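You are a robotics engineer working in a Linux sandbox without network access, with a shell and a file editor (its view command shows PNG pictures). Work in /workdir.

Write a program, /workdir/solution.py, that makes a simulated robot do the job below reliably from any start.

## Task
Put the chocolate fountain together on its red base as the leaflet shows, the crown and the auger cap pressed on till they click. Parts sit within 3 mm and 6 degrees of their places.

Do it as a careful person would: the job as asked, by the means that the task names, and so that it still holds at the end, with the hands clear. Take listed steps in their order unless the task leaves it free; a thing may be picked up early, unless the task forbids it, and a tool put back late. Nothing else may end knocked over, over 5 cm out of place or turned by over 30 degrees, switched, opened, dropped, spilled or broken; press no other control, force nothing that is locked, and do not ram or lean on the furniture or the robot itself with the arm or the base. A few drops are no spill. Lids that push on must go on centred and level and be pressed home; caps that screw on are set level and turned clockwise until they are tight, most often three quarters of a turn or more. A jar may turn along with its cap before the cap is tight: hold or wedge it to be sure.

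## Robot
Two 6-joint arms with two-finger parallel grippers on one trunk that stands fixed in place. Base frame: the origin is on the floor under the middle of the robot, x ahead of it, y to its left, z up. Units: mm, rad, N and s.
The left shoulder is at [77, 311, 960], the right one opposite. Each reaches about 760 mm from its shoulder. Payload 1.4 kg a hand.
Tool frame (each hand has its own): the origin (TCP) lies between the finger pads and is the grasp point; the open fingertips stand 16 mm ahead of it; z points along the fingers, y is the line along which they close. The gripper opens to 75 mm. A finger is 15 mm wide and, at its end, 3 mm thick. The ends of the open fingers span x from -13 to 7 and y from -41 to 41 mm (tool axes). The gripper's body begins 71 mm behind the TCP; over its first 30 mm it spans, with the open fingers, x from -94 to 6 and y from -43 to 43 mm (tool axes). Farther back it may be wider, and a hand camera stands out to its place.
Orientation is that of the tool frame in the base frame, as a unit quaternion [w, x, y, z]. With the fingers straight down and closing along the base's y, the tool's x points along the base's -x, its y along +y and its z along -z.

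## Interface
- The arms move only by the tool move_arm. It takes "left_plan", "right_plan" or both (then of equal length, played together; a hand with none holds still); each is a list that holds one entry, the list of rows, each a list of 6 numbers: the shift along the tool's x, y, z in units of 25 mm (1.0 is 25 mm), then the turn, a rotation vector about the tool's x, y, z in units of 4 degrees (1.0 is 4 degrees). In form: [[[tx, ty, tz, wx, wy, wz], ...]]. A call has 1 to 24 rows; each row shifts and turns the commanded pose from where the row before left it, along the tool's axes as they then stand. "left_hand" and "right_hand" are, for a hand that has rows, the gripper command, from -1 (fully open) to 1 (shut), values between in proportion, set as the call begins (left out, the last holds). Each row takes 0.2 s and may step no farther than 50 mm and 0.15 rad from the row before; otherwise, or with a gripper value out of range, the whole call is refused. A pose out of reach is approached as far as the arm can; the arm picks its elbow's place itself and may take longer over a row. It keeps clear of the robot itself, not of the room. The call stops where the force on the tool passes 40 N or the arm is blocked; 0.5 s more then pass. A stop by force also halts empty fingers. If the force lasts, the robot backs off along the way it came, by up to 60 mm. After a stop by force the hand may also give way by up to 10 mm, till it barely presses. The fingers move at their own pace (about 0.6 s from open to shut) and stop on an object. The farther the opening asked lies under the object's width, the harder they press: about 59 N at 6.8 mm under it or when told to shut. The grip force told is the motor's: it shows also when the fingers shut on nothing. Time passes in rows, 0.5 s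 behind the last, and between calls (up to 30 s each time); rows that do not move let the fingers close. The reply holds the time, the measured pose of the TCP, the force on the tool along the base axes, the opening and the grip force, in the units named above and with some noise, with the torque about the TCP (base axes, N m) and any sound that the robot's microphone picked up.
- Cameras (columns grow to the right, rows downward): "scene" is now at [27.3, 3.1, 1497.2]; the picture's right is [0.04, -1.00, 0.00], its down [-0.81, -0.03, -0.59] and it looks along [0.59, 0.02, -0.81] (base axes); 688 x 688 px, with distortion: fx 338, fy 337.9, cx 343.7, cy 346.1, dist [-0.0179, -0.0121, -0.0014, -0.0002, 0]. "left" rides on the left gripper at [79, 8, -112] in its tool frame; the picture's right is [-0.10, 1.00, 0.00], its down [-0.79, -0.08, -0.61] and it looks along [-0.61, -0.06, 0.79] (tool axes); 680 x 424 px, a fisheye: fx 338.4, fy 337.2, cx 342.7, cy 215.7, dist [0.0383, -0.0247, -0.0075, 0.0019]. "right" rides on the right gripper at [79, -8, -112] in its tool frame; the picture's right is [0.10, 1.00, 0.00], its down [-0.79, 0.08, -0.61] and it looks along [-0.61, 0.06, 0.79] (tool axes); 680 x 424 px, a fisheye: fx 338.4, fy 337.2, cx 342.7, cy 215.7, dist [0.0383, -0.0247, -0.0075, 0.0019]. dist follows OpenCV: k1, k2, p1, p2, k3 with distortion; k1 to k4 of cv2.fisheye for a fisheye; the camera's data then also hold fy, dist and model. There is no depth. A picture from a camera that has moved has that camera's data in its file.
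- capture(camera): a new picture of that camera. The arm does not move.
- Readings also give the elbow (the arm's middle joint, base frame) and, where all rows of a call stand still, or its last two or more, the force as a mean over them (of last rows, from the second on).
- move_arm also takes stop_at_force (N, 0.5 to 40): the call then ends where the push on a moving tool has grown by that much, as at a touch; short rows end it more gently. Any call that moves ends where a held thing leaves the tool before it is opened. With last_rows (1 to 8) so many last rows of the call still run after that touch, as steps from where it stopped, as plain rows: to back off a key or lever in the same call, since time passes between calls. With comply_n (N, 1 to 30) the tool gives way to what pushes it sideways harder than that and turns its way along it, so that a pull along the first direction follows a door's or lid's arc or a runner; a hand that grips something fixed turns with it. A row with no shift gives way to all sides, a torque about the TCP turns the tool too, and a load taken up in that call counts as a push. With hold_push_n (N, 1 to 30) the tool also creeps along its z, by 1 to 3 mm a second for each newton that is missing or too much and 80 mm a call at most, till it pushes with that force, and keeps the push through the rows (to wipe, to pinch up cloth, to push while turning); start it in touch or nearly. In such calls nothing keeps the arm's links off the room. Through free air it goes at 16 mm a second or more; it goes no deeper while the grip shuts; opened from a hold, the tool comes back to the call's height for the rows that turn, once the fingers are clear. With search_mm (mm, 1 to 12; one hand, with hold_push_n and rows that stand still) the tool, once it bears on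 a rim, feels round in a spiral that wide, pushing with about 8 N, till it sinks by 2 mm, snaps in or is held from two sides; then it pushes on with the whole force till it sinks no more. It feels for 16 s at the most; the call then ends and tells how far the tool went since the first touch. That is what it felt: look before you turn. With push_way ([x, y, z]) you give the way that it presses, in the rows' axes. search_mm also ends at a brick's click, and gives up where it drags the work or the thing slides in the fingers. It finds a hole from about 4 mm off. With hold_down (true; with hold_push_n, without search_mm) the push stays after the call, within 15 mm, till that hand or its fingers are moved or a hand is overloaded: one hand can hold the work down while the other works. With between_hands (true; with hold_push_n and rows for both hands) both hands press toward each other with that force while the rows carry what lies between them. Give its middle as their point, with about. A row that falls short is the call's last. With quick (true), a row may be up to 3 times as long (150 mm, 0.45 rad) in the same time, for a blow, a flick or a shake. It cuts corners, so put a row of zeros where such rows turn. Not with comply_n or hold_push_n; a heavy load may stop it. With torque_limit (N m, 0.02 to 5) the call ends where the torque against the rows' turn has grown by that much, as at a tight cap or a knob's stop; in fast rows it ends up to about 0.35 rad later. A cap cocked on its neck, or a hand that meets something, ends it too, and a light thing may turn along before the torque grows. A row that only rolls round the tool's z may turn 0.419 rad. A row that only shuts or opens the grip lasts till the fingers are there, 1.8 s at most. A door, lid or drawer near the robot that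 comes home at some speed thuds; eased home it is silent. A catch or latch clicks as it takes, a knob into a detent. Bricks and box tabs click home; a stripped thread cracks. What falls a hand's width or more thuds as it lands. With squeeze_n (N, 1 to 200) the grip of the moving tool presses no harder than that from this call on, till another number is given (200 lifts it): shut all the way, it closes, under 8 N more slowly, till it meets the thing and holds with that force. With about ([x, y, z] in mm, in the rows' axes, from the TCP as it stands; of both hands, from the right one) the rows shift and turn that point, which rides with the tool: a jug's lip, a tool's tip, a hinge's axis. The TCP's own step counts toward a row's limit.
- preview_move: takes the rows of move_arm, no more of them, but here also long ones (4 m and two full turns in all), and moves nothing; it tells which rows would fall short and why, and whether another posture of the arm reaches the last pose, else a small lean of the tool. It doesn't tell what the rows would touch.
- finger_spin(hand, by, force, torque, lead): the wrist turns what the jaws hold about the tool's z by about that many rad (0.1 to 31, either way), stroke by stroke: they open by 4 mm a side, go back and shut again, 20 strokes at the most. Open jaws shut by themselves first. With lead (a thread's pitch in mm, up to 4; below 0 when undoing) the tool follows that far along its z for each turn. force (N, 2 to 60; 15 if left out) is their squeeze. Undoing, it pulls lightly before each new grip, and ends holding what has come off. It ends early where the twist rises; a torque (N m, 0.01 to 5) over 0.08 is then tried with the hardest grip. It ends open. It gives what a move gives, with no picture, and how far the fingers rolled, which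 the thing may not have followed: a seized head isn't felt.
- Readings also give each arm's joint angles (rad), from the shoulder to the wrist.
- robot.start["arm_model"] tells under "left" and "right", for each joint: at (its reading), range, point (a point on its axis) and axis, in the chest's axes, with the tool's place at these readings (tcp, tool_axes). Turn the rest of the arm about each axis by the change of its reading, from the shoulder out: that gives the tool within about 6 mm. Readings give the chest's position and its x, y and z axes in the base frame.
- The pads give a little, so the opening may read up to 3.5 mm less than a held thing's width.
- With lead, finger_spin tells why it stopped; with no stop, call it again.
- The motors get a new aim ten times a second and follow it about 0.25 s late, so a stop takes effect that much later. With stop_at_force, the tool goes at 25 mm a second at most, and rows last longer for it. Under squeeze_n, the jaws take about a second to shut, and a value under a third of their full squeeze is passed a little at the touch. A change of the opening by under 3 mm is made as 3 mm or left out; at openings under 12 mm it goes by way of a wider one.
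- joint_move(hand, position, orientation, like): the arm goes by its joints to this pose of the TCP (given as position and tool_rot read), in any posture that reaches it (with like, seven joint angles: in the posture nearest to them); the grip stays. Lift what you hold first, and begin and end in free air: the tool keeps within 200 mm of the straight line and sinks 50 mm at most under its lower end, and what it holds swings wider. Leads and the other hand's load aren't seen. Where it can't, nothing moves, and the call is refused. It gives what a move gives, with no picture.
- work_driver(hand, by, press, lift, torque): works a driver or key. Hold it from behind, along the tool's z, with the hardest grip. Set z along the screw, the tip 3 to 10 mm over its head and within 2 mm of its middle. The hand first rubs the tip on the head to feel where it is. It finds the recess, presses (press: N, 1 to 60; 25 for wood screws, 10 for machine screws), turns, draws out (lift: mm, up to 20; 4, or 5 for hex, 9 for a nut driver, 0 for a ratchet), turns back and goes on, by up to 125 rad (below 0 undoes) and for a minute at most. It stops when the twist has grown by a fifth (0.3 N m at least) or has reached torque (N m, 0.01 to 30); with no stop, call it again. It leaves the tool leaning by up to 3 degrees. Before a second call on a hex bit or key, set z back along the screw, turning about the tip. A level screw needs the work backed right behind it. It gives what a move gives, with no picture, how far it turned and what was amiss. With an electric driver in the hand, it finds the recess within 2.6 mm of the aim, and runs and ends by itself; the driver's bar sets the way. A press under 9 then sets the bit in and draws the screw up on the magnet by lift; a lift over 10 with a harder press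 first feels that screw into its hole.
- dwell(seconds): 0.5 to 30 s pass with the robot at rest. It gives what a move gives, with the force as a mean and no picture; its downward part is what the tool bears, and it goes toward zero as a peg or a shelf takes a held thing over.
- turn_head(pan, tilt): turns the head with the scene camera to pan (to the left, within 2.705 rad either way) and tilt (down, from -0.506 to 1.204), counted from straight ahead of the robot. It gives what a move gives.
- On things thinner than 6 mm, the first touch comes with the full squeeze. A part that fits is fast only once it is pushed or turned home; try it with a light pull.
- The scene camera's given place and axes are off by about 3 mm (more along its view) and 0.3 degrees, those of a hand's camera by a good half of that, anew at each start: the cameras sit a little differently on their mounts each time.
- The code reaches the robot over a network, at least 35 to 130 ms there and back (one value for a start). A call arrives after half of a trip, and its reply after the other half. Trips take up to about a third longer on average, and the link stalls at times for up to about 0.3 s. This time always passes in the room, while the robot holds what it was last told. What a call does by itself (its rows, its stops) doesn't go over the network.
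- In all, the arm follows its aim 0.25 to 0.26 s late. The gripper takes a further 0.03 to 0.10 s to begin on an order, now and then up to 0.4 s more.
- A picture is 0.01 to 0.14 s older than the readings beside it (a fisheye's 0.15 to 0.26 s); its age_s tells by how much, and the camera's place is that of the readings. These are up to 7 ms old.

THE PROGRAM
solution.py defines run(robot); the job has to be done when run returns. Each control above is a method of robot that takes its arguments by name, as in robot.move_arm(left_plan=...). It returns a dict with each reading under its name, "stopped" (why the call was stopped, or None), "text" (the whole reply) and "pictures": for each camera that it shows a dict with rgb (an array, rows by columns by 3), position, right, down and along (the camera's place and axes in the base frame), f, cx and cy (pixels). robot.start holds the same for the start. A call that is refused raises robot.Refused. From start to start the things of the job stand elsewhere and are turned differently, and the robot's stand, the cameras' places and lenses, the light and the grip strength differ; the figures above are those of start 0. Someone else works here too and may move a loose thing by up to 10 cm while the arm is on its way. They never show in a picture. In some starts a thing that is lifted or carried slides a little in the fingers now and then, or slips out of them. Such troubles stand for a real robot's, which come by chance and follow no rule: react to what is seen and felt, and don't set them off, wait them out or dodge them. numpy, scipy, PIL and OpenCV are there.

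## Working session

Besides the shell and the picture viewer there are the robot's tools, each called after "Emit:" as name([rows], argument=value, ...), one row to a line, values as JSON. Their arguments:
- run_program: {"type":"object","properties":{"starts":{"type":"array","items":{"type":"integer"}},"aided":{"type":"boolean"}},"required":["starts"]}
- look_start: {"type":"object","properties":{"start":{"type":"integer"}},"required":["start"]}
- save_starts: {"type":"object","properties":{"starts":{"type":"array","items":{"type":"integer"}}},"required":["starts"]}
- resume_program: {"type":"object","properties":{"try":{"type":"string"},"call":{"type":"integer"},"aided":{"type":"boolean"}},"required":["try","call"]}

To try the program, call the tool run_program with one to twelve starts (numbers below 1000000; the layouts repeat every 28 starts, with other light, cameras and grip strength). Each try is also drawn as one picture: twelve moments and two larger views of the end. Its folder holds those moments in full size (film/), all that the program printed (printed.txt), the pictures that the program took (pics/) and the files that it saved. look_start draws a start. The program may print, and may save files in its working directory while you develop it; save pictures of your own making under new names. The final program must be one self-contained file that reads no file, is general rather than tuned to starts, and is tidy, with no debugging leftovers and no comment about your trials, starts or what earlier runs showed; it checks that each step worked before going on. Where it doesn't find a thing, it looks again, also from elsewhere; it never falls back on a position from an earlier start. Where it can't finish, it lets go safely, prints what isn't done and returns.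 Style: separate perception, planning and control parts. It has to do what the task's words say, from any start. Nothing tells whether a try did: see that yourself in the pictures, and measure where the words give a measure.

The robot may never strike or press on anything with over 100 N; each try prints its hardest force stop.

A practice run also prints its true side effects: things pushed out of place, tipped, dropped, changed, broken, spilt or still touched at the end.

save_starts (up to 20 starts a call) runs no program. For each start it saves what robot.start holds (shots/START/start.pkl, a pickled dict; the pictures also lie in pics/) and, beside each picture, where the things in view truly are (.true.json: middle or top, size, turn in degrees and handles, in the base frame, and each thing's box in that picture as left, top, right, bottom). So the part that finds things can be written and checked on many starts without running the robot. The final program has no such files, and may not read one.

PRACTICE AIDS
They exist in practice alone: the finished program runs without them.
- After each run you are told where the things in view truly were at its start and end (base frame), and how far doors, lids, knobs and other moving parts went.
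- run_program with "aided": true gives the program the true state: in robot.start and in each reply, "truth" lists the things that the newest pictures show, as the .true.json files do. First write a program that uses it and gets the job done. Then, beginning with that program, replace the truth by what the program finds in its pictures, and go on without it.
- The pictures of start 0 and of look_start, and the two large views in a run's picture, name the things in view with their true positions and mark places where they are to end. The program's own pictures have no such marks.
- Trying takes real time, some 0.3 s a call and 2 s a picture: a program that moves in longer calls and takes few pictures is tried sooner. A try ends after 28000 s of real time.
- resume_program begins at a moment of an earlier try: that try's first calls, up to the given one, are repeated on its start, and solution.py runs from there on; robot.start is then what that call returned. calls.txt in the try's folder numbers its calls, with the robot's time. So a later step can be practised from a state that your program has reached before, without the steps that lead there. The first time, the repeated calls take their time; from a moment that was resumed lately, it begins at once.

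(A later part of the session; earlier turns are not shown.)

View /workdir/dev/b.png

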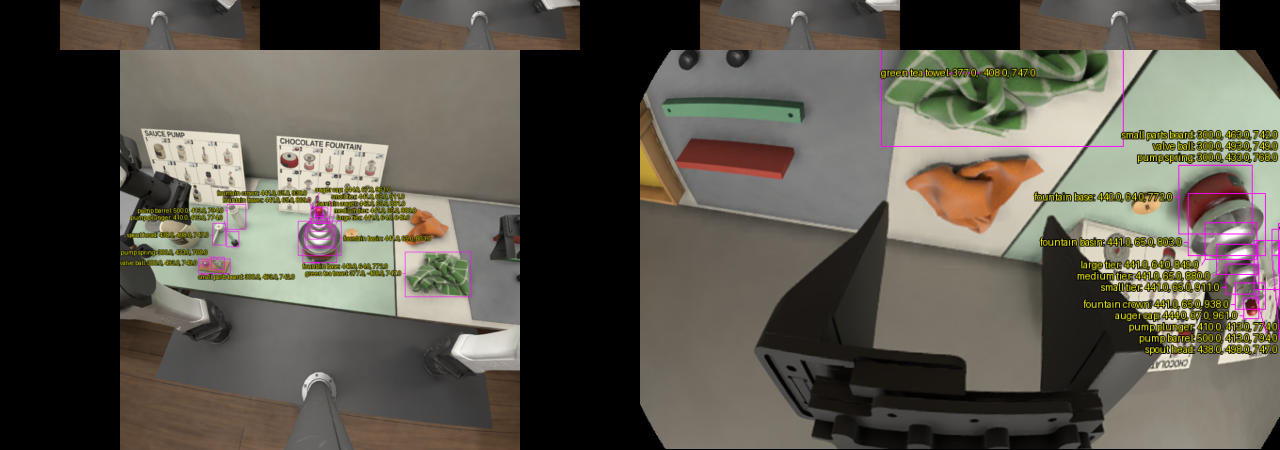

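```bash
cd /workdir; wc -l src/*.py; cat src/6_job.py
```

```text
   91 src/0_head.py
  256 src/1_models.py
  500 src/2_perception.py
  214 src/3_finding.py
  352 src/4_planning.py
  289 src/5_control.py
  241 src/6_job.py
 1943 total


# ============================================================== The job

class Assembly:
    """Finds the parts and mounts them one by one."""

    ATTEMPTS = 9    # moves that may pass without a part being mounted
    PRESSING = np.arange(3, 28, 3)

    def __init__(self, robot):
        self.world = World(robot.start)
        self.planner, self.eyes = Planner(self.world), Eyes(robot, self.world)
        self.hands = {side: Hand(robot, self.world, self.planner, self.eyes, side) for side in SIDES}
        self.base, self.stand = Part("base"), Part("stand")
        self.stack, self.loose = [self.base], [Part(step.kind) for step in LEAFLET]
        for side in SIDES:
            self.world.fit_fingers(View(side, robot.start["pictures"][side]))

    @property
    def step(self):
        return LEAFLET[len(self.stack) - 1]

    def built(self, kind):
        return next(part for part in self.stack if part.kind == kind)

    def axis(self, kind):
        """The line along a part of the stack."""
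        part, seat = self.built(kind), STEP_OF[kind].seat if kind in STEP_OF else 0
        return lambda: self.world.pose(part) @ frame(-UP * seat)

    # ---------------------------------------------------------- keeping track of the parts

    def missing(self):
        return [part for part in [self.base, *self.loose] if part not in self.world.parts]

    def search(self, view):
        """Looks in a view for the parts that are missing or no longer where they were."""
        world, fits = self.world, self.world.observe(view)
        doubted = [part for part, fit in fits.items() if not fit.good and part.parent is None and part.kind in COLOURS]
        if world.carried(self.base):
            doubted = [part for part in doubted if part is not self.base]
            in_sight = [fits[part] for part in self.stack if part in fits]
            if in_sight and good_share(in_sight) < 0.5:
                world.follow(view, self.base)
        wanted = [self.stand if part.kind == "auger" else part for part in self.missing()]
        places = {part: world.pose(part) for part in doubted}
        for part in places:
            world.forget(part)
        wanted = [part for part in dict.fromkeys([*places, *wanted]) if part not in world.parts]
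        if wanted:
            for part in Survey(world, view).find(wanted):
                if part in places:
                    world.put(part, places[part], ON_TABLE)
        for part in self.missing():
            if part.kind == "auger" and self.stand in world.parts:
                world.put(part, raised(world.pose(self.stand), 10), ON_PEG, self.stand)

    def look_round(self, thorough, attempt):
        """Looks over the table with both hands' cameras, which also tells the arms' errors."""
        middle = np.mean([self.world.pose(part)[:3, 3] for part in self.world.carried(None)] or [[450, 0, TABLE]], 0)
        middle[0] += (0, -130, 110)[attempt % 3]
        for hand, inward in zip(self.hands.values(), (-1, 1)):
            for yaw, aside in ((40, -100), (5, 0), (75, 60), (95, -150))[:3 if thorough else 4]:
                if hand.part is None and (thorough or self.missing()):
                    with contextlib.suppress(Trouble):
                        target = middle + [0, aside * inward, 0]
                        hand.travel(self.planner.overlook(hand.side, target, yaw * inward * DEG)[:6])
                    self.search(self.eyes.picture(hand.side))
            hand.park()

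    def review(self, attempt):
        """Clears the view and checks from above where everything is."""
        for hand in self.hands.values():
            hand.park()
        scene, earlier = self.eyes.picture("scene"), self.planner.clutter
        self.search(scene)
        if earlier is None or self.missing():
            self.planner.clutter = Survey(self.world, scene).clutter(earlier)
            self.look_round(earlier is None, attempt)
            self.world.observe(scene)
        self.planner.clutter = Survey(self.world, scene).clutter(earlier)
        if self.base in self.missing() or all(part in self.missing() for part in self.loose
                                              if part.kind == self.step.kind):
            raise Trouble("cannot find: " + ", ".join(part.kind for part in self.missing()))

    def in_place(self, part):
        """Whether the part, as last seen, sits where the present step wants it."""
        placed = inverse(self.world.pose(self.base)) @ self.world.pose(part)
        off = np.linalg.norm(placed[:3, 3] - UP * (self.step.seat + 1))
        return off < 3 and angle_between(placed[:3, 2], UP) < 6 * DEG

    def shows_after_release(self, part):
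        views = [self.eyes.picture(side) for side in SIDES]
        if part in self.eyes.recognise(views):
            return True
        self.world.loosen(part, ASKEW)
        return part in self.eyes.recognise(views)

    # ---------------------------------------------------------- moving the parts

    def lift(self, hand):
        """Raises a held part clear of the table or of the stack."""
        if self.base in self.world.parts and hand.standing(self.axis("base"))[1] < 25:
            hand.glide(self.axis("base"), self.step.hover + 5)
        else:
            start = hand.pose
            for height in (6, 15, self.planner.APPROACH):
                hand.reach(raised(start, height))

    def set_down(self, hand, spot=None):
        """Stands the held part on the table, at a given spot or at a handy one."""
        part, step = hand.part, STEP_OF[hand.part.kind]
        spots, costs = self.planner.handy_spots(part, step, self.stack) if spot is None else ([spot], [0])
        tool = self.planner.set_down(hand.side, part, step, self.world.held(part), spots, np.minimum(costs, 50))[1]
        if tool is None:
            raise Trouble(f"there is no room to set the {part.kind} down")
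        hand.travel([raised(tool, self.planner.APPROACH)])
        hand.inspect(afresh=True)
        self.lower(hand, (tool @ self.world.held(part))[:3, 3])

    def lower(self, hand, spot):
        """Lets the held part down on to a spot on the table below it."""
        part, line = hand.part, functools.partial(frame, np.r_[spot[:2], TABLE])
        hand.sink(line, 0, hand.inspect)
        hand.ease(line)
        hand.release(STEP_OF[part.kind], frame(np.r_[self.world.pose(part)[:2, 3], TABLE]), None)
        hand.aim_at(part)

    def mount(self, hand):
        """Lowers the held part on to the stack while the other hand's camera watches."""
        world, step, part, watcher = self.world, self.step, hand.part, self.hands[opposite(hand.side)]

        def watch(afresh=False):
            for other in self.stack:
                wobbles = afresh and other.kind in step.gates and other is not self.base
                world.loosen(other, WOBBLE if wobbles else STACK_CREEP)
            if hand.inspect(watcher.side, afresh=afresh).isdisjoint(self.stack):
                raise Trouble("the fountain is not where it was")

        foot = world.pose(self.base)[:3, 3]
        costs = self.planner.place_costs(hand.side, part, step, self.stack, world.held(part))
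        hand.travel(ranked(carrying(world.held(part), foot + UP * (step.hover + 5), self.planner.YAWS), costs)[:4])
        watcher.travel(self.planner.watch(watcher.side, step, foot)[:8], OPEN)
        watch(afresh=True)
        hand.snapped, hand.stall = False, 0.0
        for kind, gate in step.gates.items():
            line = self.axis(kind)
            hand.thread(line, gate, watch)
        seated = hand.sink(line, step.seat, watch)
        hand.ease(line)
        near = hand.standing(line)[0] < step.seat + 10
        if step.clicks and near and not hand.snapped:
            with contextlib.suppress(Trouble):
                hand.press(hand.pose, self.PRESSING)
        if not near or step.clicks and not hand.snapped:
            raise Trouble(f"the {part.kind} does not go home")
        with contextlib.suppress(Trouble):
            hand.centre(self.axis("base"), watch)
        hand.release(step, frame(world.pose(part)[:3, 3] - UP * (hand.standing(line)[0] - step.seat)), self.base)
        if not (self.in_place(part) if self.shows_after_release(part) else seated):
            if not hand.snapped:
                raise Trouble(f"the {part.kind} does not sit in its place")
        self.add_to_stack(part)

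    def add_to_stack(self, part):
        self.loose[self.loose.index(part)] = self.loose[0]
        del self.loose[0]
        self.stack.append(part)
        if part.kind == "tower":    # it has righted the auger
            self.world.put(self.built("auger"), self.world.pose(part), ON_PEG, self.base)

    def pick_next(self, attempt):
        """Grips the part that is to be carried next; returns the hand and the transfer."""
        for transfer in self.planner.next_transfers(self.loose, self.stack, look_ahead=attempt < 4):
            with contextlib.suppress(NoPath):
                self.hands[transfer.side].pick(transfer)
                return self.hands[transfer.side], transfer
        raise Trouble(f"the {self.step.kind} is out of reach")

    def advance(self, attempt):
        """Carries one part on to the stack, or to a better place on the table."""
        self.review(attempt)
        for hand in self.hands.values():
            if hand.part:
                once_more = hand.part.kind == self.step.kind and attempt % 2
                return self.mount(hand) if once_more else self.set_down(hand)
        hand, transfer = self.pick_next(attempt)
        gripped_at, on_table = hand.grip_height(), self.world.pose(hand.part)[2, 3] < TABLE + 3
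        self.lift(hand)
        hand.inspect(afresh=True)
        if on_table and hand.grip_height() > gripped_at + 12:
            self.lower(hand, self.world.pose(hand.part)[:3, 3])
            raise Trouble(f"the {transfer.part.kind} has slid in the fingers")
        if transfer.stopover is None:
            self.mount(hand)
        else:
            self.set_down(hand, transfer.stopover)
            self.planner.tried.clear()

    def withdraw(self, hand):
        """Gets a hand out from among the things after any trouble."""
        hand.lead, hand.stall = np.zeros(6), 0.0
        if hand.part:
            hand.grip(0)
            if hand.state.gap > 4:
                return self.lift(hand)
            self.world.forget(hand.part)
        if hand.state.gap < hand.opening - 4:
            hand.grip(hand.opening)
        if self.planner.obstacles(hand.side).clearance(hand.state.q, hand.state.gap) < 20:
            hand.reach(self.planner.before(hand.pose))

    def tries(self, action, *arguments):
        """Does an action, and clears the hands if it goes wrong."""
        try:
            action(*arguments)
        except Trouble as trouble:
            print("Trouble:", trouble)
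            for hand in self.hands.values():
                with contextlib.suppress(Trouble):
                    self.withdraw(hand)

    def run(self):
        attempt = 0
        while self.loose and attempt < self.ATTEMPTS:
            left = len(self.loose)
            self.tries(self.advance, attempt)
            attempt = attempt + 1 if len(self.loose) == left else 0
        for hand in 3 * list(self.hands.values()):
            if hand.part:
                self.tries(self.set_down, hand)
            self.tries(hand.park)
        if self.loose:
            print("Not mounted:", ", ".join(part.kind for part in self.loose))
        else:
            print("The fountain is together.")


def run(robot):
    Assembly(robot).run()
```

```bash
cd /workdir; cat src/5_control.py
```

```text
# ============================================================== Control

class Trouble(Exception):
    """Something did not go as planned."""


class NoPath(Trouble):
    """A move was not begun, as there is no way to its goal."""


class Eyes:
    """Takes pictures and fits the world to them."""

    def __init__(self, robot, world):
        self.robot, self.world = robot, world

    def picture(self, camera):
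        view = View(camera, self.robot.capture(camera=camera)["pictures"][camera])
        self.world.read_view(view)
        return view

    def recognise(self, views):
        """The parts that the views show where they are expected."""
        return {part for view in views for part, fit in self.world.observe(view).items() if fit.good}

    def look(self, *cameras):
        return self.recognise([self.picture(camera) for camera in cameras])


class Arm:
    """Moves an arm's tool to true poses.

    Every move starts from the reading, so that repeating it takes up what the soft joints left."""

    STILL = [0.0] * 6
    STIFFNESS = np.array([80, 80, 80, 12, 12, 12])    # of the joints, in N m per rad

    def __init__(self, robot, world, planner, side):
        self.robot, self.world, self.planner, self.side = robot, world, planner, side
        self.state = world.arms[side]
        self.lead = np.zeros(6)     # how far the joints' commands have got ahead since the arm last travelled
        self.opening = OPEN         # what the fingers were last opened to
        self.snapped = False

    @property
    def pose(self):
        return self.world.pose(self.state)

    @staticmethod
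    def rows_through(poses):
        steps = inverse(poses[:-1]) @ poses[1:]
        return np.c_[steps[:, :3, 3] / 25, rotvec(steps[:, :3, :3]) / (4 * DEG)].tolist()

    def commands(self, postures, stride):
        """The commanded poses, one to a row, that lead through the postures; slower at both ends."""
        poses = self.state.kinematics.tool(np.vstack([self.state.q, postures]) + self.lead) @ self.state.leftover
        places, rotations = poses[:, :3, 3], Rotation.from_matrix(poses[:, :3, :3])
        lengths = np.maximum(np.linalg.norm(np.diff(places, axis=0), axis=1),
                             300 * (rotations[:-1].inv() * rotations[1:]).magnitude()) + 1e-6
        run, marks = np.r_[0, np.cumsum(lengths)], [0]
        while marks[-1] < run[-1]:
            marks.append(marks[-1] + min(stride, 9 + 0.45 * min(marks[-1], run[-1] - marks[-1])))
        marks = np.minimum(np.array(marks) * run[-1] / marks[-1], run[-1])
        return frame(interp1d(run, places, axis=0)(marks), Slerp(run, rotations)(marks).as_matrix())

    def send(self, rows, opening=None):
        """Plays rows, and lets the arm come to rest."""
        rows = rows + [self.STILL] * 2
        options = {} if opening is None else {self.side + "_hand": 1 - 2 * opening / OPEN}
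        self.opening = opening or self.opening
        for first in range(0, len(rows), 24):
            try:
                reply = self.robot.move_arm(**{self.side + "_plan": [rows[first:first + 24]]}, **options)
            except self.robot.Refused as refusal:
                raise Trouble(f"the {self.side} arm refused to move: {refusal}") from refusal
            self.world.read(reply)
            self.snapped |= any(word in line for line in reply["text"].splitlines() if "heard" in line
                                for word in ("snap", "click"))
            if reply["stopped"] or "out of reach" in reply["text"]:
                raise Trouble(f"the {self.side} arm stopped short: {reply['stopped'] or 'out of reach'}")

    def allows(self, poses):
        """Whether the robot itself finds that it can go through the poses."""
        rows = self.rows_through(poses[np.r_[0:len(poses) - 1:1 + len(poses) // 23, -1]])
        try:
            return "every row is in reach" in self.robot.preview_move(**{self.side + "_plan": [rows]})["text"]
        except self.robot.Refused:
            return False

    def travel(self, goals, opening=None):
        """Goes by a free path to the first of the poses that it can get to."""
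        self.lead = np.zeros(6)
        for goal in goals:
            for path in itertools.islice(self.planner.paths(self.side, goal, max(self.state.gap, opening or 0)), 4):
                poses = self.commands(path, 34)
                if self.allows(poses):
                    return self.send(self.rows_through(poses), opening)
        raise NoPath(f"the {self.side} arm finds no free path")

    def park(self):
        parked = self.planner.parked(self.side)
        if np.linalg.norm(self.pose[:3, 3] - parked[:3, 3]) > 40:
            self.travel([parked])

    def shift(self, change):
        """Moves the joints' commands by a change, in a straight line."""
        command = self.state.q + self.lead + change
        try:
            self.send(self.rows_through(self.commands(self.state.q + change, 15)))
        finally:
            self.lead = command - self.state.q

    def way_to(self, pose):
        change = self.state.joints_for(pose) - self.state.q
        if not np.isfinite(change).all():
            raise Trouble(f"the {self.side} arm cannot reach that far")
        return change

    def reach(self, pose):
        self.shift(self.way_to(pose))

    def settle(self, pose, tolerance):
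        """Moves till the tool is within the tolerance of a pose."""
        for _ in range(5):
            if np.abs(apply(inverse(pose) @ self.pose, [[0, 0, 0], [0, 0, -60]])).max() < tolerance:
                break
            self.reach(pose)

    def press(self, pose, forces):
        """Bears straight down at a pose with growing force till something snaps, and lets up again."""
        start = self.state.q + self.lead
        try:
            for force in forces:
                spring = (force - self.state.push) * self.state.levers / self.STIFFNESS
                self.state.push = force
                self.shift(0.6 * self.way_to(pose) - spring)
                if self.snapped:
                    break
        finally:
            self.state.push = 0.0
            self.shift(start - self.state.q - self.lead)

    def grip(self, opening):
        self.send([self.STILL] * 2, opening)


class Hand(Arm):
    """Takes parts and lowers them along lines.

    A line is a function that gives the latest estimate of a frame at the table's height, with z along the line."""

    def __init__(self, robot, world, planner, eyes, side):
        super().__init__(robot, world, planner, side)
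        self.eyes = eyes
        self.stall = 0.0    # how far the hand was told to go down since it last did

    @property
    def part(self):
        return next(iter(self.world.carried(self.state)), None)

    def aim_at(self, part):
        view = self.eyes.picture(self.side)
        if part not in self.eyes.recognise([view]):
            self.world.loosen(part, ON_TABLE)
            if part not in self.eyes.recognise([view]):
                self.world.miss(part)
                raise Trouble(f"the {part.kind} is not where it was")

    def pick(self, transfer):
        part, step, planner = transfer.part, transfer.step, self.planner

        def grasp():
            return self.world.pose(part) @ step.grasp(transfer.yaw, transfer.tilt)

        self.travel(planner.lookouts(part, step, grasp()), step.opening)
        planner.tried.append(transfer)
        self.aim_at(part)
        self.settle(planner.before(grasp()), 2.5)
        self.reach(backed_off(grasp(), 14))
        self.aim_at(part)
        self.settle(raised(grasp(), 1), 1.5)
        self.settle(grasp(), 0.9)
        self.grip(0)
        if not -5 < self.state.gap - step.width < 3:
            self.world.loosen(part, ON_TABLE)
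            raise Trouble(f"the fingers missed the {part.kind}")
        self.world.take(part, self.state)

    def inspect(self, *others, afresh=False):
        """Finds how the held part sits in the fingers; returns all parts that were seen."""
        part, views = self.part, [self.eyes.picture(camera) for camera in (self.side, *others)]
        self.world.loosen(part, HELD_CREEP)
        seen = set() if afresh else self.eyes.recognise(views[:1])
        if part not in seen:
            self.world.retake(part, views)
            seen = self.eyes.recognise(views[:1])
        if part not in seen:
            self.world.take(part, self.state, doubt=3)
            seen = self.eyes.recognise(views[:1])
        seen |= self.eyes.recognise(views[1:])
        if part not in seen:
            raise Trouble(f"the {part.kind} does not show between the fingers")
        return seen

    def grip_height(self):
        """How far up the held part the fingers are."""
        return inverse(self.world.held(self.part))[2, 3]

    def standing(self, line):
        """How far up the line the held part's foot is, and how far beside it."""
        x, y, z = (inverse(line()) @ self.world.pose(self.part))[:3, 3]
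        return z, np.hypot(x, y)

    def steer(self, line, drop):
        """Moves the held part down by drop, and on to the line."""
        pose, height = self.world.pose(self.part), self.standing(line)[0]
        lean = np.cross(pose[:3, 2], line()[:3, 2])
        righting = turn(lean * ramp(np.linalg.norm(lean), 0.4 * DEG, 1.2 * DEG))
        self.reach(frame(apply(line(), [UP * (height - drop)])[0], righting) @ frame(-pose[:3, 3]) @ self.pose)
        sunk = height - self.standing(line)[0]
        self.stall = 0.0 if drop > 0 and sunk > max(1, 0.6 * drop) else max(0.0, self.stall + drop - sunk)

    def glide(self, line, height):
        """Moves the held part up or down the line to about a height, unless it lands on something."""
        for _ in range(14):
            over = self.standing(line)[0] - height
            if abs(over) < 3 or over > 0 and self.stall > 12:
                break
            self.steer(line, np.clip(0.9 * over, -25, 25))

    def ease(self, line):
        """Takes back most of the push that has built up."""
        if self.stall > 4:
            self.steer(line, 2 - self.stall)
        self.stall = 0.0

    def thread(self, line, gate, watch):
        """Brings the held part's foot past a narrow fit, starting anew where it lands on a rim."""
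        for attempt in range(6):
            self.glide(line, gate + 8)
            watch(afresh=attempt > 0)
            for _ in range(14):
                height, aside = self.standing(line)
                over = height - gate
                if over < -2.5:
                    return
                if self.stall > 10:
                    break
                lined_up = aside < 0.6 and over < 3.5 or over < -0.8
                self.steer(line, over + 4 if lined_up else np.clip(over - 1.5, 0.5, 4))
                if attempt:
                    watch()
            self.ease(line)
            self.steer(line, -6)
        raise Trouble(f"the {self.part.kind} does not find its way on")

    def sink(self, line, seat, watch):
        """Lowers the held part till it rests; returns whether that is at its seat."""
        for patience in (12, 20, 35):
            for _ in range(24):
                over = self.standing(line)[0] - seat
                if over < -2 or over < 2.5 and self.stall > 4:
                    return True
                if self.stall > patience:
                    break
                self.steer(line, np.clip(0.8 * over - 1, 4, 8 if self.stall > 6 else 25))
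            self.ease(line)
            watch(afresh=True)
        return False

    def centre(self, line, watch):
        """Shifts the seated part on to the line, as far as its play allows."""
        for _ in range(2):
            watch()
            if self.standing(line)[1] < 0.7:
                break
            for _ in range(3):
                self.steer(line, 0)
                if self.standing(line)[1] < 0.5:
                    break

    def release(self, step, pose, parent):
        """Lets go of the held part, which is to come to rest at a pose, and backs off."""
        start = self.pose
        self.world.put(self.part, pose, SETTLING, parent)
        self.grip(step.opening)
        self.reach(backed_off(start, 60))
```

```bash
cd /workdir; cat src/0_head.py src/1_models.py
```

```text
"""Puts the chocolate fountain together on its red base.

Models      the parts as bodies of revolution, the arms and the hands
Perception  finds the parts, and fits their outlines to every picture to track
            both the parts and the errors of the arms' readings
Planning    chooses arms, grips, viewpoints and free paths
Control     moves the soft arms onto planned poses and checks every step

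Lengths are in mm, angles in rad; poses are 4 x 4 frames in the robot's base frame.
"""
import contextlib
import functools
import itertools
from dataclasses import dataclass

import cv2
import numpy as np
from scipy import ndimage
from scipy.interpolate import interp1d
from scipy.spatial import ConvexHull
from scipy.spatial.transform import Rotation, Slerp

SIDES = ("left", "right")
DEG = np.pi / 180
UP = np.array([0.0, 0.0, 1.0])


# ============================================================== Geometry

def unit(v):
    v = np.asarray(v, float)
    return v / (np.linalg.norm(v, axis=-1, keepdims=True) + 1e-12)


def turn(rotvec):
    return Rotation.from_rotvec(rotvec).as_matrix()


def rotvec(rotation):
    return Rotation.from_matrix(rotation).as_rotvec()


def frame(position=(0, 0, 0), rotation=np.eye(3)):
    position, rotation = np.asarray(position, float), np.asarray(rotation, float)
    pose = np.zeros(np.broadcast_shapes(position.shape[:-1], rotation.shape[:-2]) + (4, 4))
    pose[..., :3, :3], pose[..., :3, 3], pose[..., 3, 3] = rotation, position, 1
    return pose


def nudge(twist):
    """The frame that is shifted by twist[:3] and turned by twist[3:]."""
    return frame(twist[:3], cv2.Rodrigues(np.array(twist[3:], float))[0])


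def inverse(pose):
    back = np.swapaxes(pose[..., :3, :3], -1, -2)
    return frame(-(back @ pose[..., :3, 3:])[..., 0], back)


def apply(pose, points):
    """Points (n x 3) carried by one frame or by a stack of frames."""
    return np.asarray(points, float) @ np.swapaxes(pose[..., :3, :3], -1, -2) + pose[..., None, :3, 3]


def skew(v):
    return np.array([[0, -v[2], v[1]], [v[2], 0, -v[0]], [-v[1], v[0], 0]])


def adjoint(pose):
    """Takes a twist in the pose's own axes to the axes that the pose is given in."""
    rotation = pose[:3, :3]
    return np.block([[rotation, skew(pose[:3, 3]) @ rotation], [np.zeros((3, 3)), rotation]])


def aligning(start, end):
    """The shortest rotation that takes one direction to another."""
    axis = np.cross(start, end)
    return turn(unit(axis) * np.arctan2(np.linalg.norm(axis), np.dot(start, end)))


def angle_between(a, b):
    return np.arctan2(np.linalg.norm(np.cross(a, b), axis=-1), np.sum(a * b, axis=-1))


def hand_rotation(yaw, tilt):
    """Fingers that close horizontally and lean from the vertical by tilt, towards yaw."""
    yaw, tilt = np.broadcast_arrays(yaw, tilt)
    ahead = np.stack([np.cos(yaw), np.sin(yaw), 0 * yaw], -1)
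    along = ahead * np.sin(tilt)[..., None] - UP * np.cos(tilt)[..., None]
    across = np.cross(UP, ahead)
    return np.stack([np.cross(across, along), across, along], -1)


# ============================================================== Models

TABLE = 730.0

CREASE, SMOOTH, FAINT, UNSEEN = 1, 0, -1, -2


class Shape:
    """A body of revolution about z.

    Its profile runs counter-clockwise through rows (r, z, mark). A CREASE shows as a line from
    any side, a SMOOTH row only as a part of the outline, a FAINT row not at all; behind an
    UNSEEN row, the outline up to the next row is not used either. Showing is the share of the
    lines that is not covered by features which the profile leaves out."""

    def __init__(self, rows, showing=1.0):
        rows, self.showing = np.array(rows, float), showing
        self.start, self.mark = rows[:, :2], rows[:, 2]
        self.end = np.roll(self.start, -1, 0)
        self.normal = unit((self.end - self.start)[:, ::-1] * [1, -1])
        self.radius, self.height = self.start.max(0)
        stout = np.maximum(self.start, [min(self.radius, 13), -np.inf])
        self.hull = ConvexHull(np.vstack([stout, stout * [-1, 1]])).equations

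    def distance(self, points):
        """Roughly how far points are outside the body's convex hull."""
        flat = np.stack([np.hypot(points[..., 0], points[..., 1]), points[..., 2]], -1)
        planes = self.hull[self.hull[:, 0] > -1e-6]
        return (flat @ planes[:, :2].T + planes[:, 2]).max(-1)

    def surface(self, count):
        """Points on the rings of the profile."""
        a = np.linspace(0, 2 * np.pi, count, endpoint=False)
        return np.vstack([np.c_[r * np.cos(a), r * np.sin(a), np.full(count, z)] for r, z in self.start])

    def outline(self, eye, step):
        """Points on the lines that an eye sees, and the lines' directions."""
        far, bearing = np.hypot(eye[0], eye[1]) + 1e-6, np.arctan2(eye[1], eye[0])
        points, tangents = [], []
        for i, (r, z) in enumerate(self.start):
            if r == 0 or self.mark[i] < SMOOTH:
                continue
            a = np.linspace(0, 2 * np.pi, max(12, int(2 * np.pi * r / step)), endpoint=False)
            before, after = (n[0] * (far * np.cos(a) - r) + n[1] * (eye[2] - z) > 0
                             for n in (self.normal[i - 1], self.normal[i]))
            a = a[(before != after) | (before & (self.mark[i] == CREASE))] + bearing
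            points.append(np.c_[r * np.cos(a), r * np.sin(a), np.full(len(a), z)])
            tangents.append(np.c_[-np.sin(a), np.cos(a), 0 * a])
        for start, end, n, mark in zip(self.start, self.end, self.normal, self.mark):
            if n[0] < 0.05 or mark == UNSEEN:
                continue
            grazing = (n[0] * start[0] + n[1] * (start[1] - eye[2])) / (n[0] * far)
            if abs(grazing) >= 1:
                continue
            count = max(1, int(np.linalg.norm(end - start) / step))
            rz = start + ((np.arange(count) + 0.5) / count)[:, None] * (end - start)
            for a in bearing + np.arccos(grazing) * np.array([1, -1]):
                plane = np.array([[np.cos(a), np.sin(a), 0], UP])
                points.append(rz @ plane)
                tangents.append(np.tile(unit(end - start) @ plane, (count, 1)))
        return np.vstack(points), np.vstack(tangents)

    def hides(self, points, eye, skip=1.5):
        """Which of the points the body hides from the eye."""
        length = np.linalg.norm(eye - points, axis=1, keepdims=True)
        ray = (eye - points) / length
        dr, dz = (self.end - self.start).T
        dz = np.where(np.abs(dz) < 1e-3, 1e-3, dz)
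        r0 = self.start[:, 0] + dr / dz * (points[:, 2:] - self.start[:, 1])
        r1 = dr / dz * ray[:, 2:]
        a = np.sum(ray[:, :2] ** 2, 1, keepdims=True) - r1 * r1 + 1e-12
        b = np.sum(points[:, :2] * ray[:, :2], 1, keepdims=True) - r0 * r1
        c = np.sum(points[:, :2] ** 2, 1, keepdims=True) - r0 * r0
        root = np.sqrt(np.maximum(b * b - a * c, 0))
        hidden = np.zeros(len(points), bool)
        for t in ((-b - root) / a, (-b + root) / a):
            share = (points[:, 2:] + t * ray[:, 2:] - self.start[:, 1]) / dz
            hidden |= np.any((root > 0) & (t > skip) & (t < length) & (share >= 0) & (share <= 1), 1)
        return hidden


class OpenFingers:
    """The edges of the fully open fingers that their own camera sees, in the tool frame."""

    showing = 1.0
    OUTER = [(7, 39.65, 13), (7, 41.2, 5), (7, 42.85, -5), (7, 45.05, -15), (7, 49.4, -25), (7, 57.7, -45)]
    INNER = [(-6.8, 37.5, 13), (-14.3, 37.5, 5), (-24.7, 37.5, -10), (-40.4, 37.5, -35)]

    def outline(self, eye, step):
        points, tangents = [], []
        for edge, sign in itertools.product((self.OUTER, self.INNER), (1, -1)):
            for start, end in itertools.pairwise(np.array(edge) * [1, sign, 1]):
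                count = int(np.linalg.norm(end - start) / step)
                points += list(np.linspace(start, end, count, endpoint=False))
                tangents += [unit(end - start)] * count
        return np.array(points), np.array(tangents)


def tier(radius, skirt):
    return Shape([(radius, 0, CREASE)] + [(r, z, SMOOTH) for r, z in skirt] + [
        (21.4, 14.9, CREASE), (21.3, 26.7, CREASE), (18.2, 26.7, CREASE), (18.3, 12.7, SMOOTH),
        (radius - 2, 0, FAINT)])


SHAPES = {
    "base": Shape([(0, 0, SMOOTH), (66.5, 0.5, CREASE), (69.3, 4.3, SMOOTH), (69, 41, SMOOTH),
                   (65.5, 50.5, SMOOTH), (58.8, 55.9, SMOOTH), (56, 57.9, CREASE), (11.7, 58.2, CREASE),
                   (11.4, 70.5, SMOOTH), (3.9, 70.5, FAINT), (3.8, 83.3, SMOOTH), (0, 83.3, SMOOTH)]),
    "basin": Shape([(13.3, 0, FAINT), (58.4, -0.3, SMOOTH), (66, 3.3, SMOOTH), (71.9, 7.6, SMOOTH),
                    (76.7, 16.8, SMOOTH), (79.9, 29, CREASE), (79.1, 29, FAINT), (68.8, 6.9, CREASE),
                    (59.4, 2, CREASE), (22.1, 1.8, CREASE), (22.2, 12.5, CREASE), (21.7, 29.5, CREASE),
                    (19.4, 29.2, SMOOTH), (18.6, 14, CREASE), (13.2, 12.4, CREASE)], showing=0.9),
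    "auger": Shape([(0, 0, SMOOTH), (12.7, 0, CREASE), (12.7, 14.3, FAINT), (5, 14.3, FAINT),
                    (5, 122, FAINT), (4.9, 145.3, CREASE), (3, 145.3, FAINT), (2.9, 157.5, SMOOTH),
                    (0, 157.5, SMOOTH)], showing=0.75),
    "tower": Shape([(17.5, 0, CREASE), (17.5, 42.1, FAINT), (20.9, 42.1, FAINT), (20.9, 45.3, CREASE),
                    (17.5, 45.5, CREASE), (17.5, 133.4, FAINT), (14.9, 133.5, CREASE), (14.9, 0, SMOOTH)]),
    "large tier": tier(54.8, [(50.1, 5.7), (37.8, 11.7)]),
    "medium tier": tier(43.8, [(40.4, 5.9), (32.1, 12.3)]),
    "small tier": tier(33.8, [(31.8, 5.8), (27, 12.3)]),
    "spacer": Shape([(21.8, 0, CREASE), (21.8, 15.5, SMOOTH), (18.5, 15.3, SMOOTH), (18.6, 0.2, CREASE)]),
    "crown": Shape([(21.4, 0, CREASE), (21.5, 10.2, CREASE), (21.8, 13, CREASE), (27.7, 23.5, CREASE),
                    (25.8, 23.4, FAINT), (19.2, 13, CREASE), (15.1, 12.5, CREASE), (15, 10, FAINT),
                    (18.3, 10, FAINT), (18.3, 0, FAINT)], showing=0.9),
    "cap": Shape([(0, 0, SMOOTH), (10.7, 0, CREASE), (10.7, 18.7, SMOOTH), (7.9, 22.5, SMOOTH),
                  (4.2, 24.6, SMOOTH), (0, 25.2, SMOOTH)]),
    "stand": Shape([(0, 0, SMOOTH), (27.8, 0.2, CREASE), (27.8, 9.5, CREASE), (4, 9.5, UNSEEN),
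                    (4, 22, FAINT), (0, 22, SMOOTH)]),
    "fingers": OpenFingers(),
}

# Rings (r, z) on each part's surface, and their colour.
COLOURS = {
    "base": [(69.5, 25, "red"), (63, 53.5, "red"), (40, 58.5, "steel")],
    "basin": [(45, 3, "steel"), (72, 18, "steel")],
    "large tier": [(36, 12.5, "steel"), (46, 8, "steel")],
    "medium tier": [(33, 12.5, "steel")],
    "small tier": [(26, 13, "steel")],
    "crown": [(22, 19, "steel")],
    "spacer": [(22, 8, "dark"), (18.2, 8, "dark")],
    "tower": [(14.5, 122, "dark")],
    "cap": [(10.8, 9, "red"), (5, 24.5, "red")],
    "stand": [(21, 10, "wood")],
}


class Kinematics:
    """A six-joint arm: a vertical axis, three parallel ones, and two that meet in the wrist."""

    def __init__(self, model, chest):
        used = [0, 1, 3, 4, 5, 6]
        self.rest = frame(np.add(model["tcp"], chest),
                          Rotation.from_matrix(np.transpose(model["tool_axes"])).as_matrix())
        self.points = np.array(model["point"])[used] + chest
        axes, along = unit(np.array(model["axis"])[used]), self.rest[:3, 2]
        self.points[4] += axes[4] * np.dot(self.points[5] - self.points[4], axes[4])
        link = unit(self.points[4] - self.points[3])
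        sense = np.sign([axes[0] @ UP, 1, 1, 1, axes[4] @ np.cross(axes[1], link), axes[5] @ along])
        self.axes = axes * sense[:, None]
        self.at = np.array(model["at"])[used] * sense
        self.limits = np.sort(np.array(model["range"])[used] * sense[:, None])
        self.foot = self.points[0]
        self.wrist = apply(inverse(self.rest), self.points[4:5])[0]
        outward = np.cross(axes[1], UP)
        self.bearing = np.arctan2(outward[1], outward[0])
        flat = (self.points[:5] - self.foot) @ (UP + 1j * outward)
        self.shoulder, (self.upper, self.lower, self.link) = flat[1], np.diff(flat[1:])
        self.bend_axis = self.rest[:3, :3].T @ self.axes[4]
        self.bend_at = np.arcsin(along @ np.cross(self.axes[4], link))

    def links(self, q):
        """How each link has moved from its place in the model."""
        change, moved = np.asarray(q) - self.at, [np.eye(4)]
        for i, (axis, point) in enumerate(zip(self.axes, self.points)):
            k, a = skew(axis), change[..., i, None, None]
            rotation = np.eye(3) + np.sin(a) * k + (1 - np.cos(a)) * (k @ k)
            moved.append(moved[-1] @ frame(point - rotation @ point, rotation))
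        return np.stack(moved[1:], -3)

    def tool(self, q):
        return self.links(q)[..., 5, :, :] @ self.rest

    def skeleton(self, q):
        """A point on each joint's axis, and the axes."""
        links = self.links(q)
        points = np.einsum("...ijk,ik->...ij", links[..., :3, :3], self.points) + links[..., :3, 3]
        return points, np.einsum("...ijk,ik->...ij", links[..., :3, :3], self.axes)

    def joints(self, pose):
        """The joint angles of a pose, elbow up; NaN where it is too far."""
        wrist = apply(pose, [self.wrist])[..., 0, :] - self.foot
        bearing = np.arctan2(wrist[..., 1], wrist[..., 0])
        outward = np.stack([np.cos(bearing), np.sin(bearing), 0 * bearing], -1)
        plane, pitch_axis, along = UP + 1j * outward, np.cross(UP, outward), pose[..., :3, 2]
        link = np.sum(along * plane, -1)
        link = link / np.abs(link)
        span = np.sum(wrist * plane, -1) - self.shoulder - link * abs(self.link)
        a, b, c = abs(self.upper), abs(self.lower), np.abs(span)
        with np.errstate(invalid="ignore"):
            upper = span * np.exp(-1j * np.arccos((a * a + c * c - b * b) / (2 * a * c)))
            lower = span * np.exp(1j * np.arccos((b * b + c * c - a * a) / (2 * b * c)))
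            pitches = [np.angle(upper / self.upper), np.angle(lower / self.lower), np.angle(link / self.link)]
        link = UP * link.real[..., None] + outward * link.imag[..., None]
        bend_axis = np.cross(pitch_axis, link)
        bend = np.arcsin(np.sum(along * np.cross(bend_axis, link), -1)) - self.bend_at
        rolled = pose[..., :3, :3] @ self.bend_axis
        roll = np.arctan2(np.sum(np.cross(bend_axis, rolled) * along, -1), np.sum(bend_axis * rolled, -1))
        return self.at + np.stack([bearing - self.bearing, pitches[0], pitches[1] - pitches[0],
                                   pitches[2] - pitches[1], bend, roll], -1)

    def margin(self, q):
        """How far a posture is from the joints' ends, a stretched elbow and a flat wrist."""
        spare = np.array([[0.1, 0.1, 0.45, 0.1, 0.3, 0.1], [0.1, 0.1, 0.3, 0.1, 0.3, 0.1]])
        return np.minimum(q - self.limits[:, 0] - spare[0], self.limits[:, 1] - spare[1] - q).min(-1)

    def torques(self, q):
        """Roughly what the arm's weight loads each joint with, in N m."""
        points, axes = self.skeleton(q)
        centres = np.vstack([(points[1:4] + points[2:5]) / 2, points[5] + 20 * axes[5]])
        weights = -9.81e-3 * np.array([1.3, 1.0, 0.4, 1.0])[:, None] * UP
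        carried = np.arange(6)[:, None] <= [1, 2, 3, 5]
        moments = np.cross(centres - points[:, None], weights)
        return np.einsum("jk,jkl,jl->j", carried, moments, axes)

    def levers(self, q):
        """What each joint is loaded with by a newton that pushes the tool up, in N m."""
        points, axes = self.skeleton(q)
        return np.sum(np.cross(self.tool(q)[:3, 3] - points, UP) * axes, 1) / 1000


def box(xs, ys, zs):
    return np.array(list(itertools.product(xs, ys, zs)), float)


# The plate that both arms stand on, as the corners of a box.
PLATE = np.array([[-90, -430, 825], [160, 430, 866]])


def hand_pieces(gap):
    """The hand as convex pieces in the tool frame: two fingers, rail, motor, camera, bracket."""
    finger = np.array([(7, 0, 16), (7, 3, 16), (-3, 0, 16), (-3, 3, 16), (-13, 0, 5), (-13, 4, 5),
                       (7, 0, -55), (7, 25, -52), (-64, 0, -47), (-64, 25, -52)]) + [0, gap / 2, 0]
    wide = max(46, gap / 2 + 25)
    return [finger, finger * [1, -1, 1],
            box((-94, 8), (-wide, wide), (-55, -95)), box((-74, -14), (-30, 30), (-95, -190)),
            box((67, 95), (-21, 21), (-100, -130)), box((-14, 70), (-10, 10), (-118, -140))]


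def link_balls(kinematics, q):
    """Balls (centres, radii) round the arm from its shoulder to its wrist."""
    joints = kinematics.skeleton(q)[0]
    shares = np.linspace(0, 1, 6)[:, None]
    limbs = [joints[..., i, None, :] * (1 - shares) + joints[..., i + 1, None, :] * shares for i in (1, 2)]
    return np.concatenate(limbs + [joints[..., 4:5, :]], -2), np.r_[[55] * 6, [50] * 6, 58]
```

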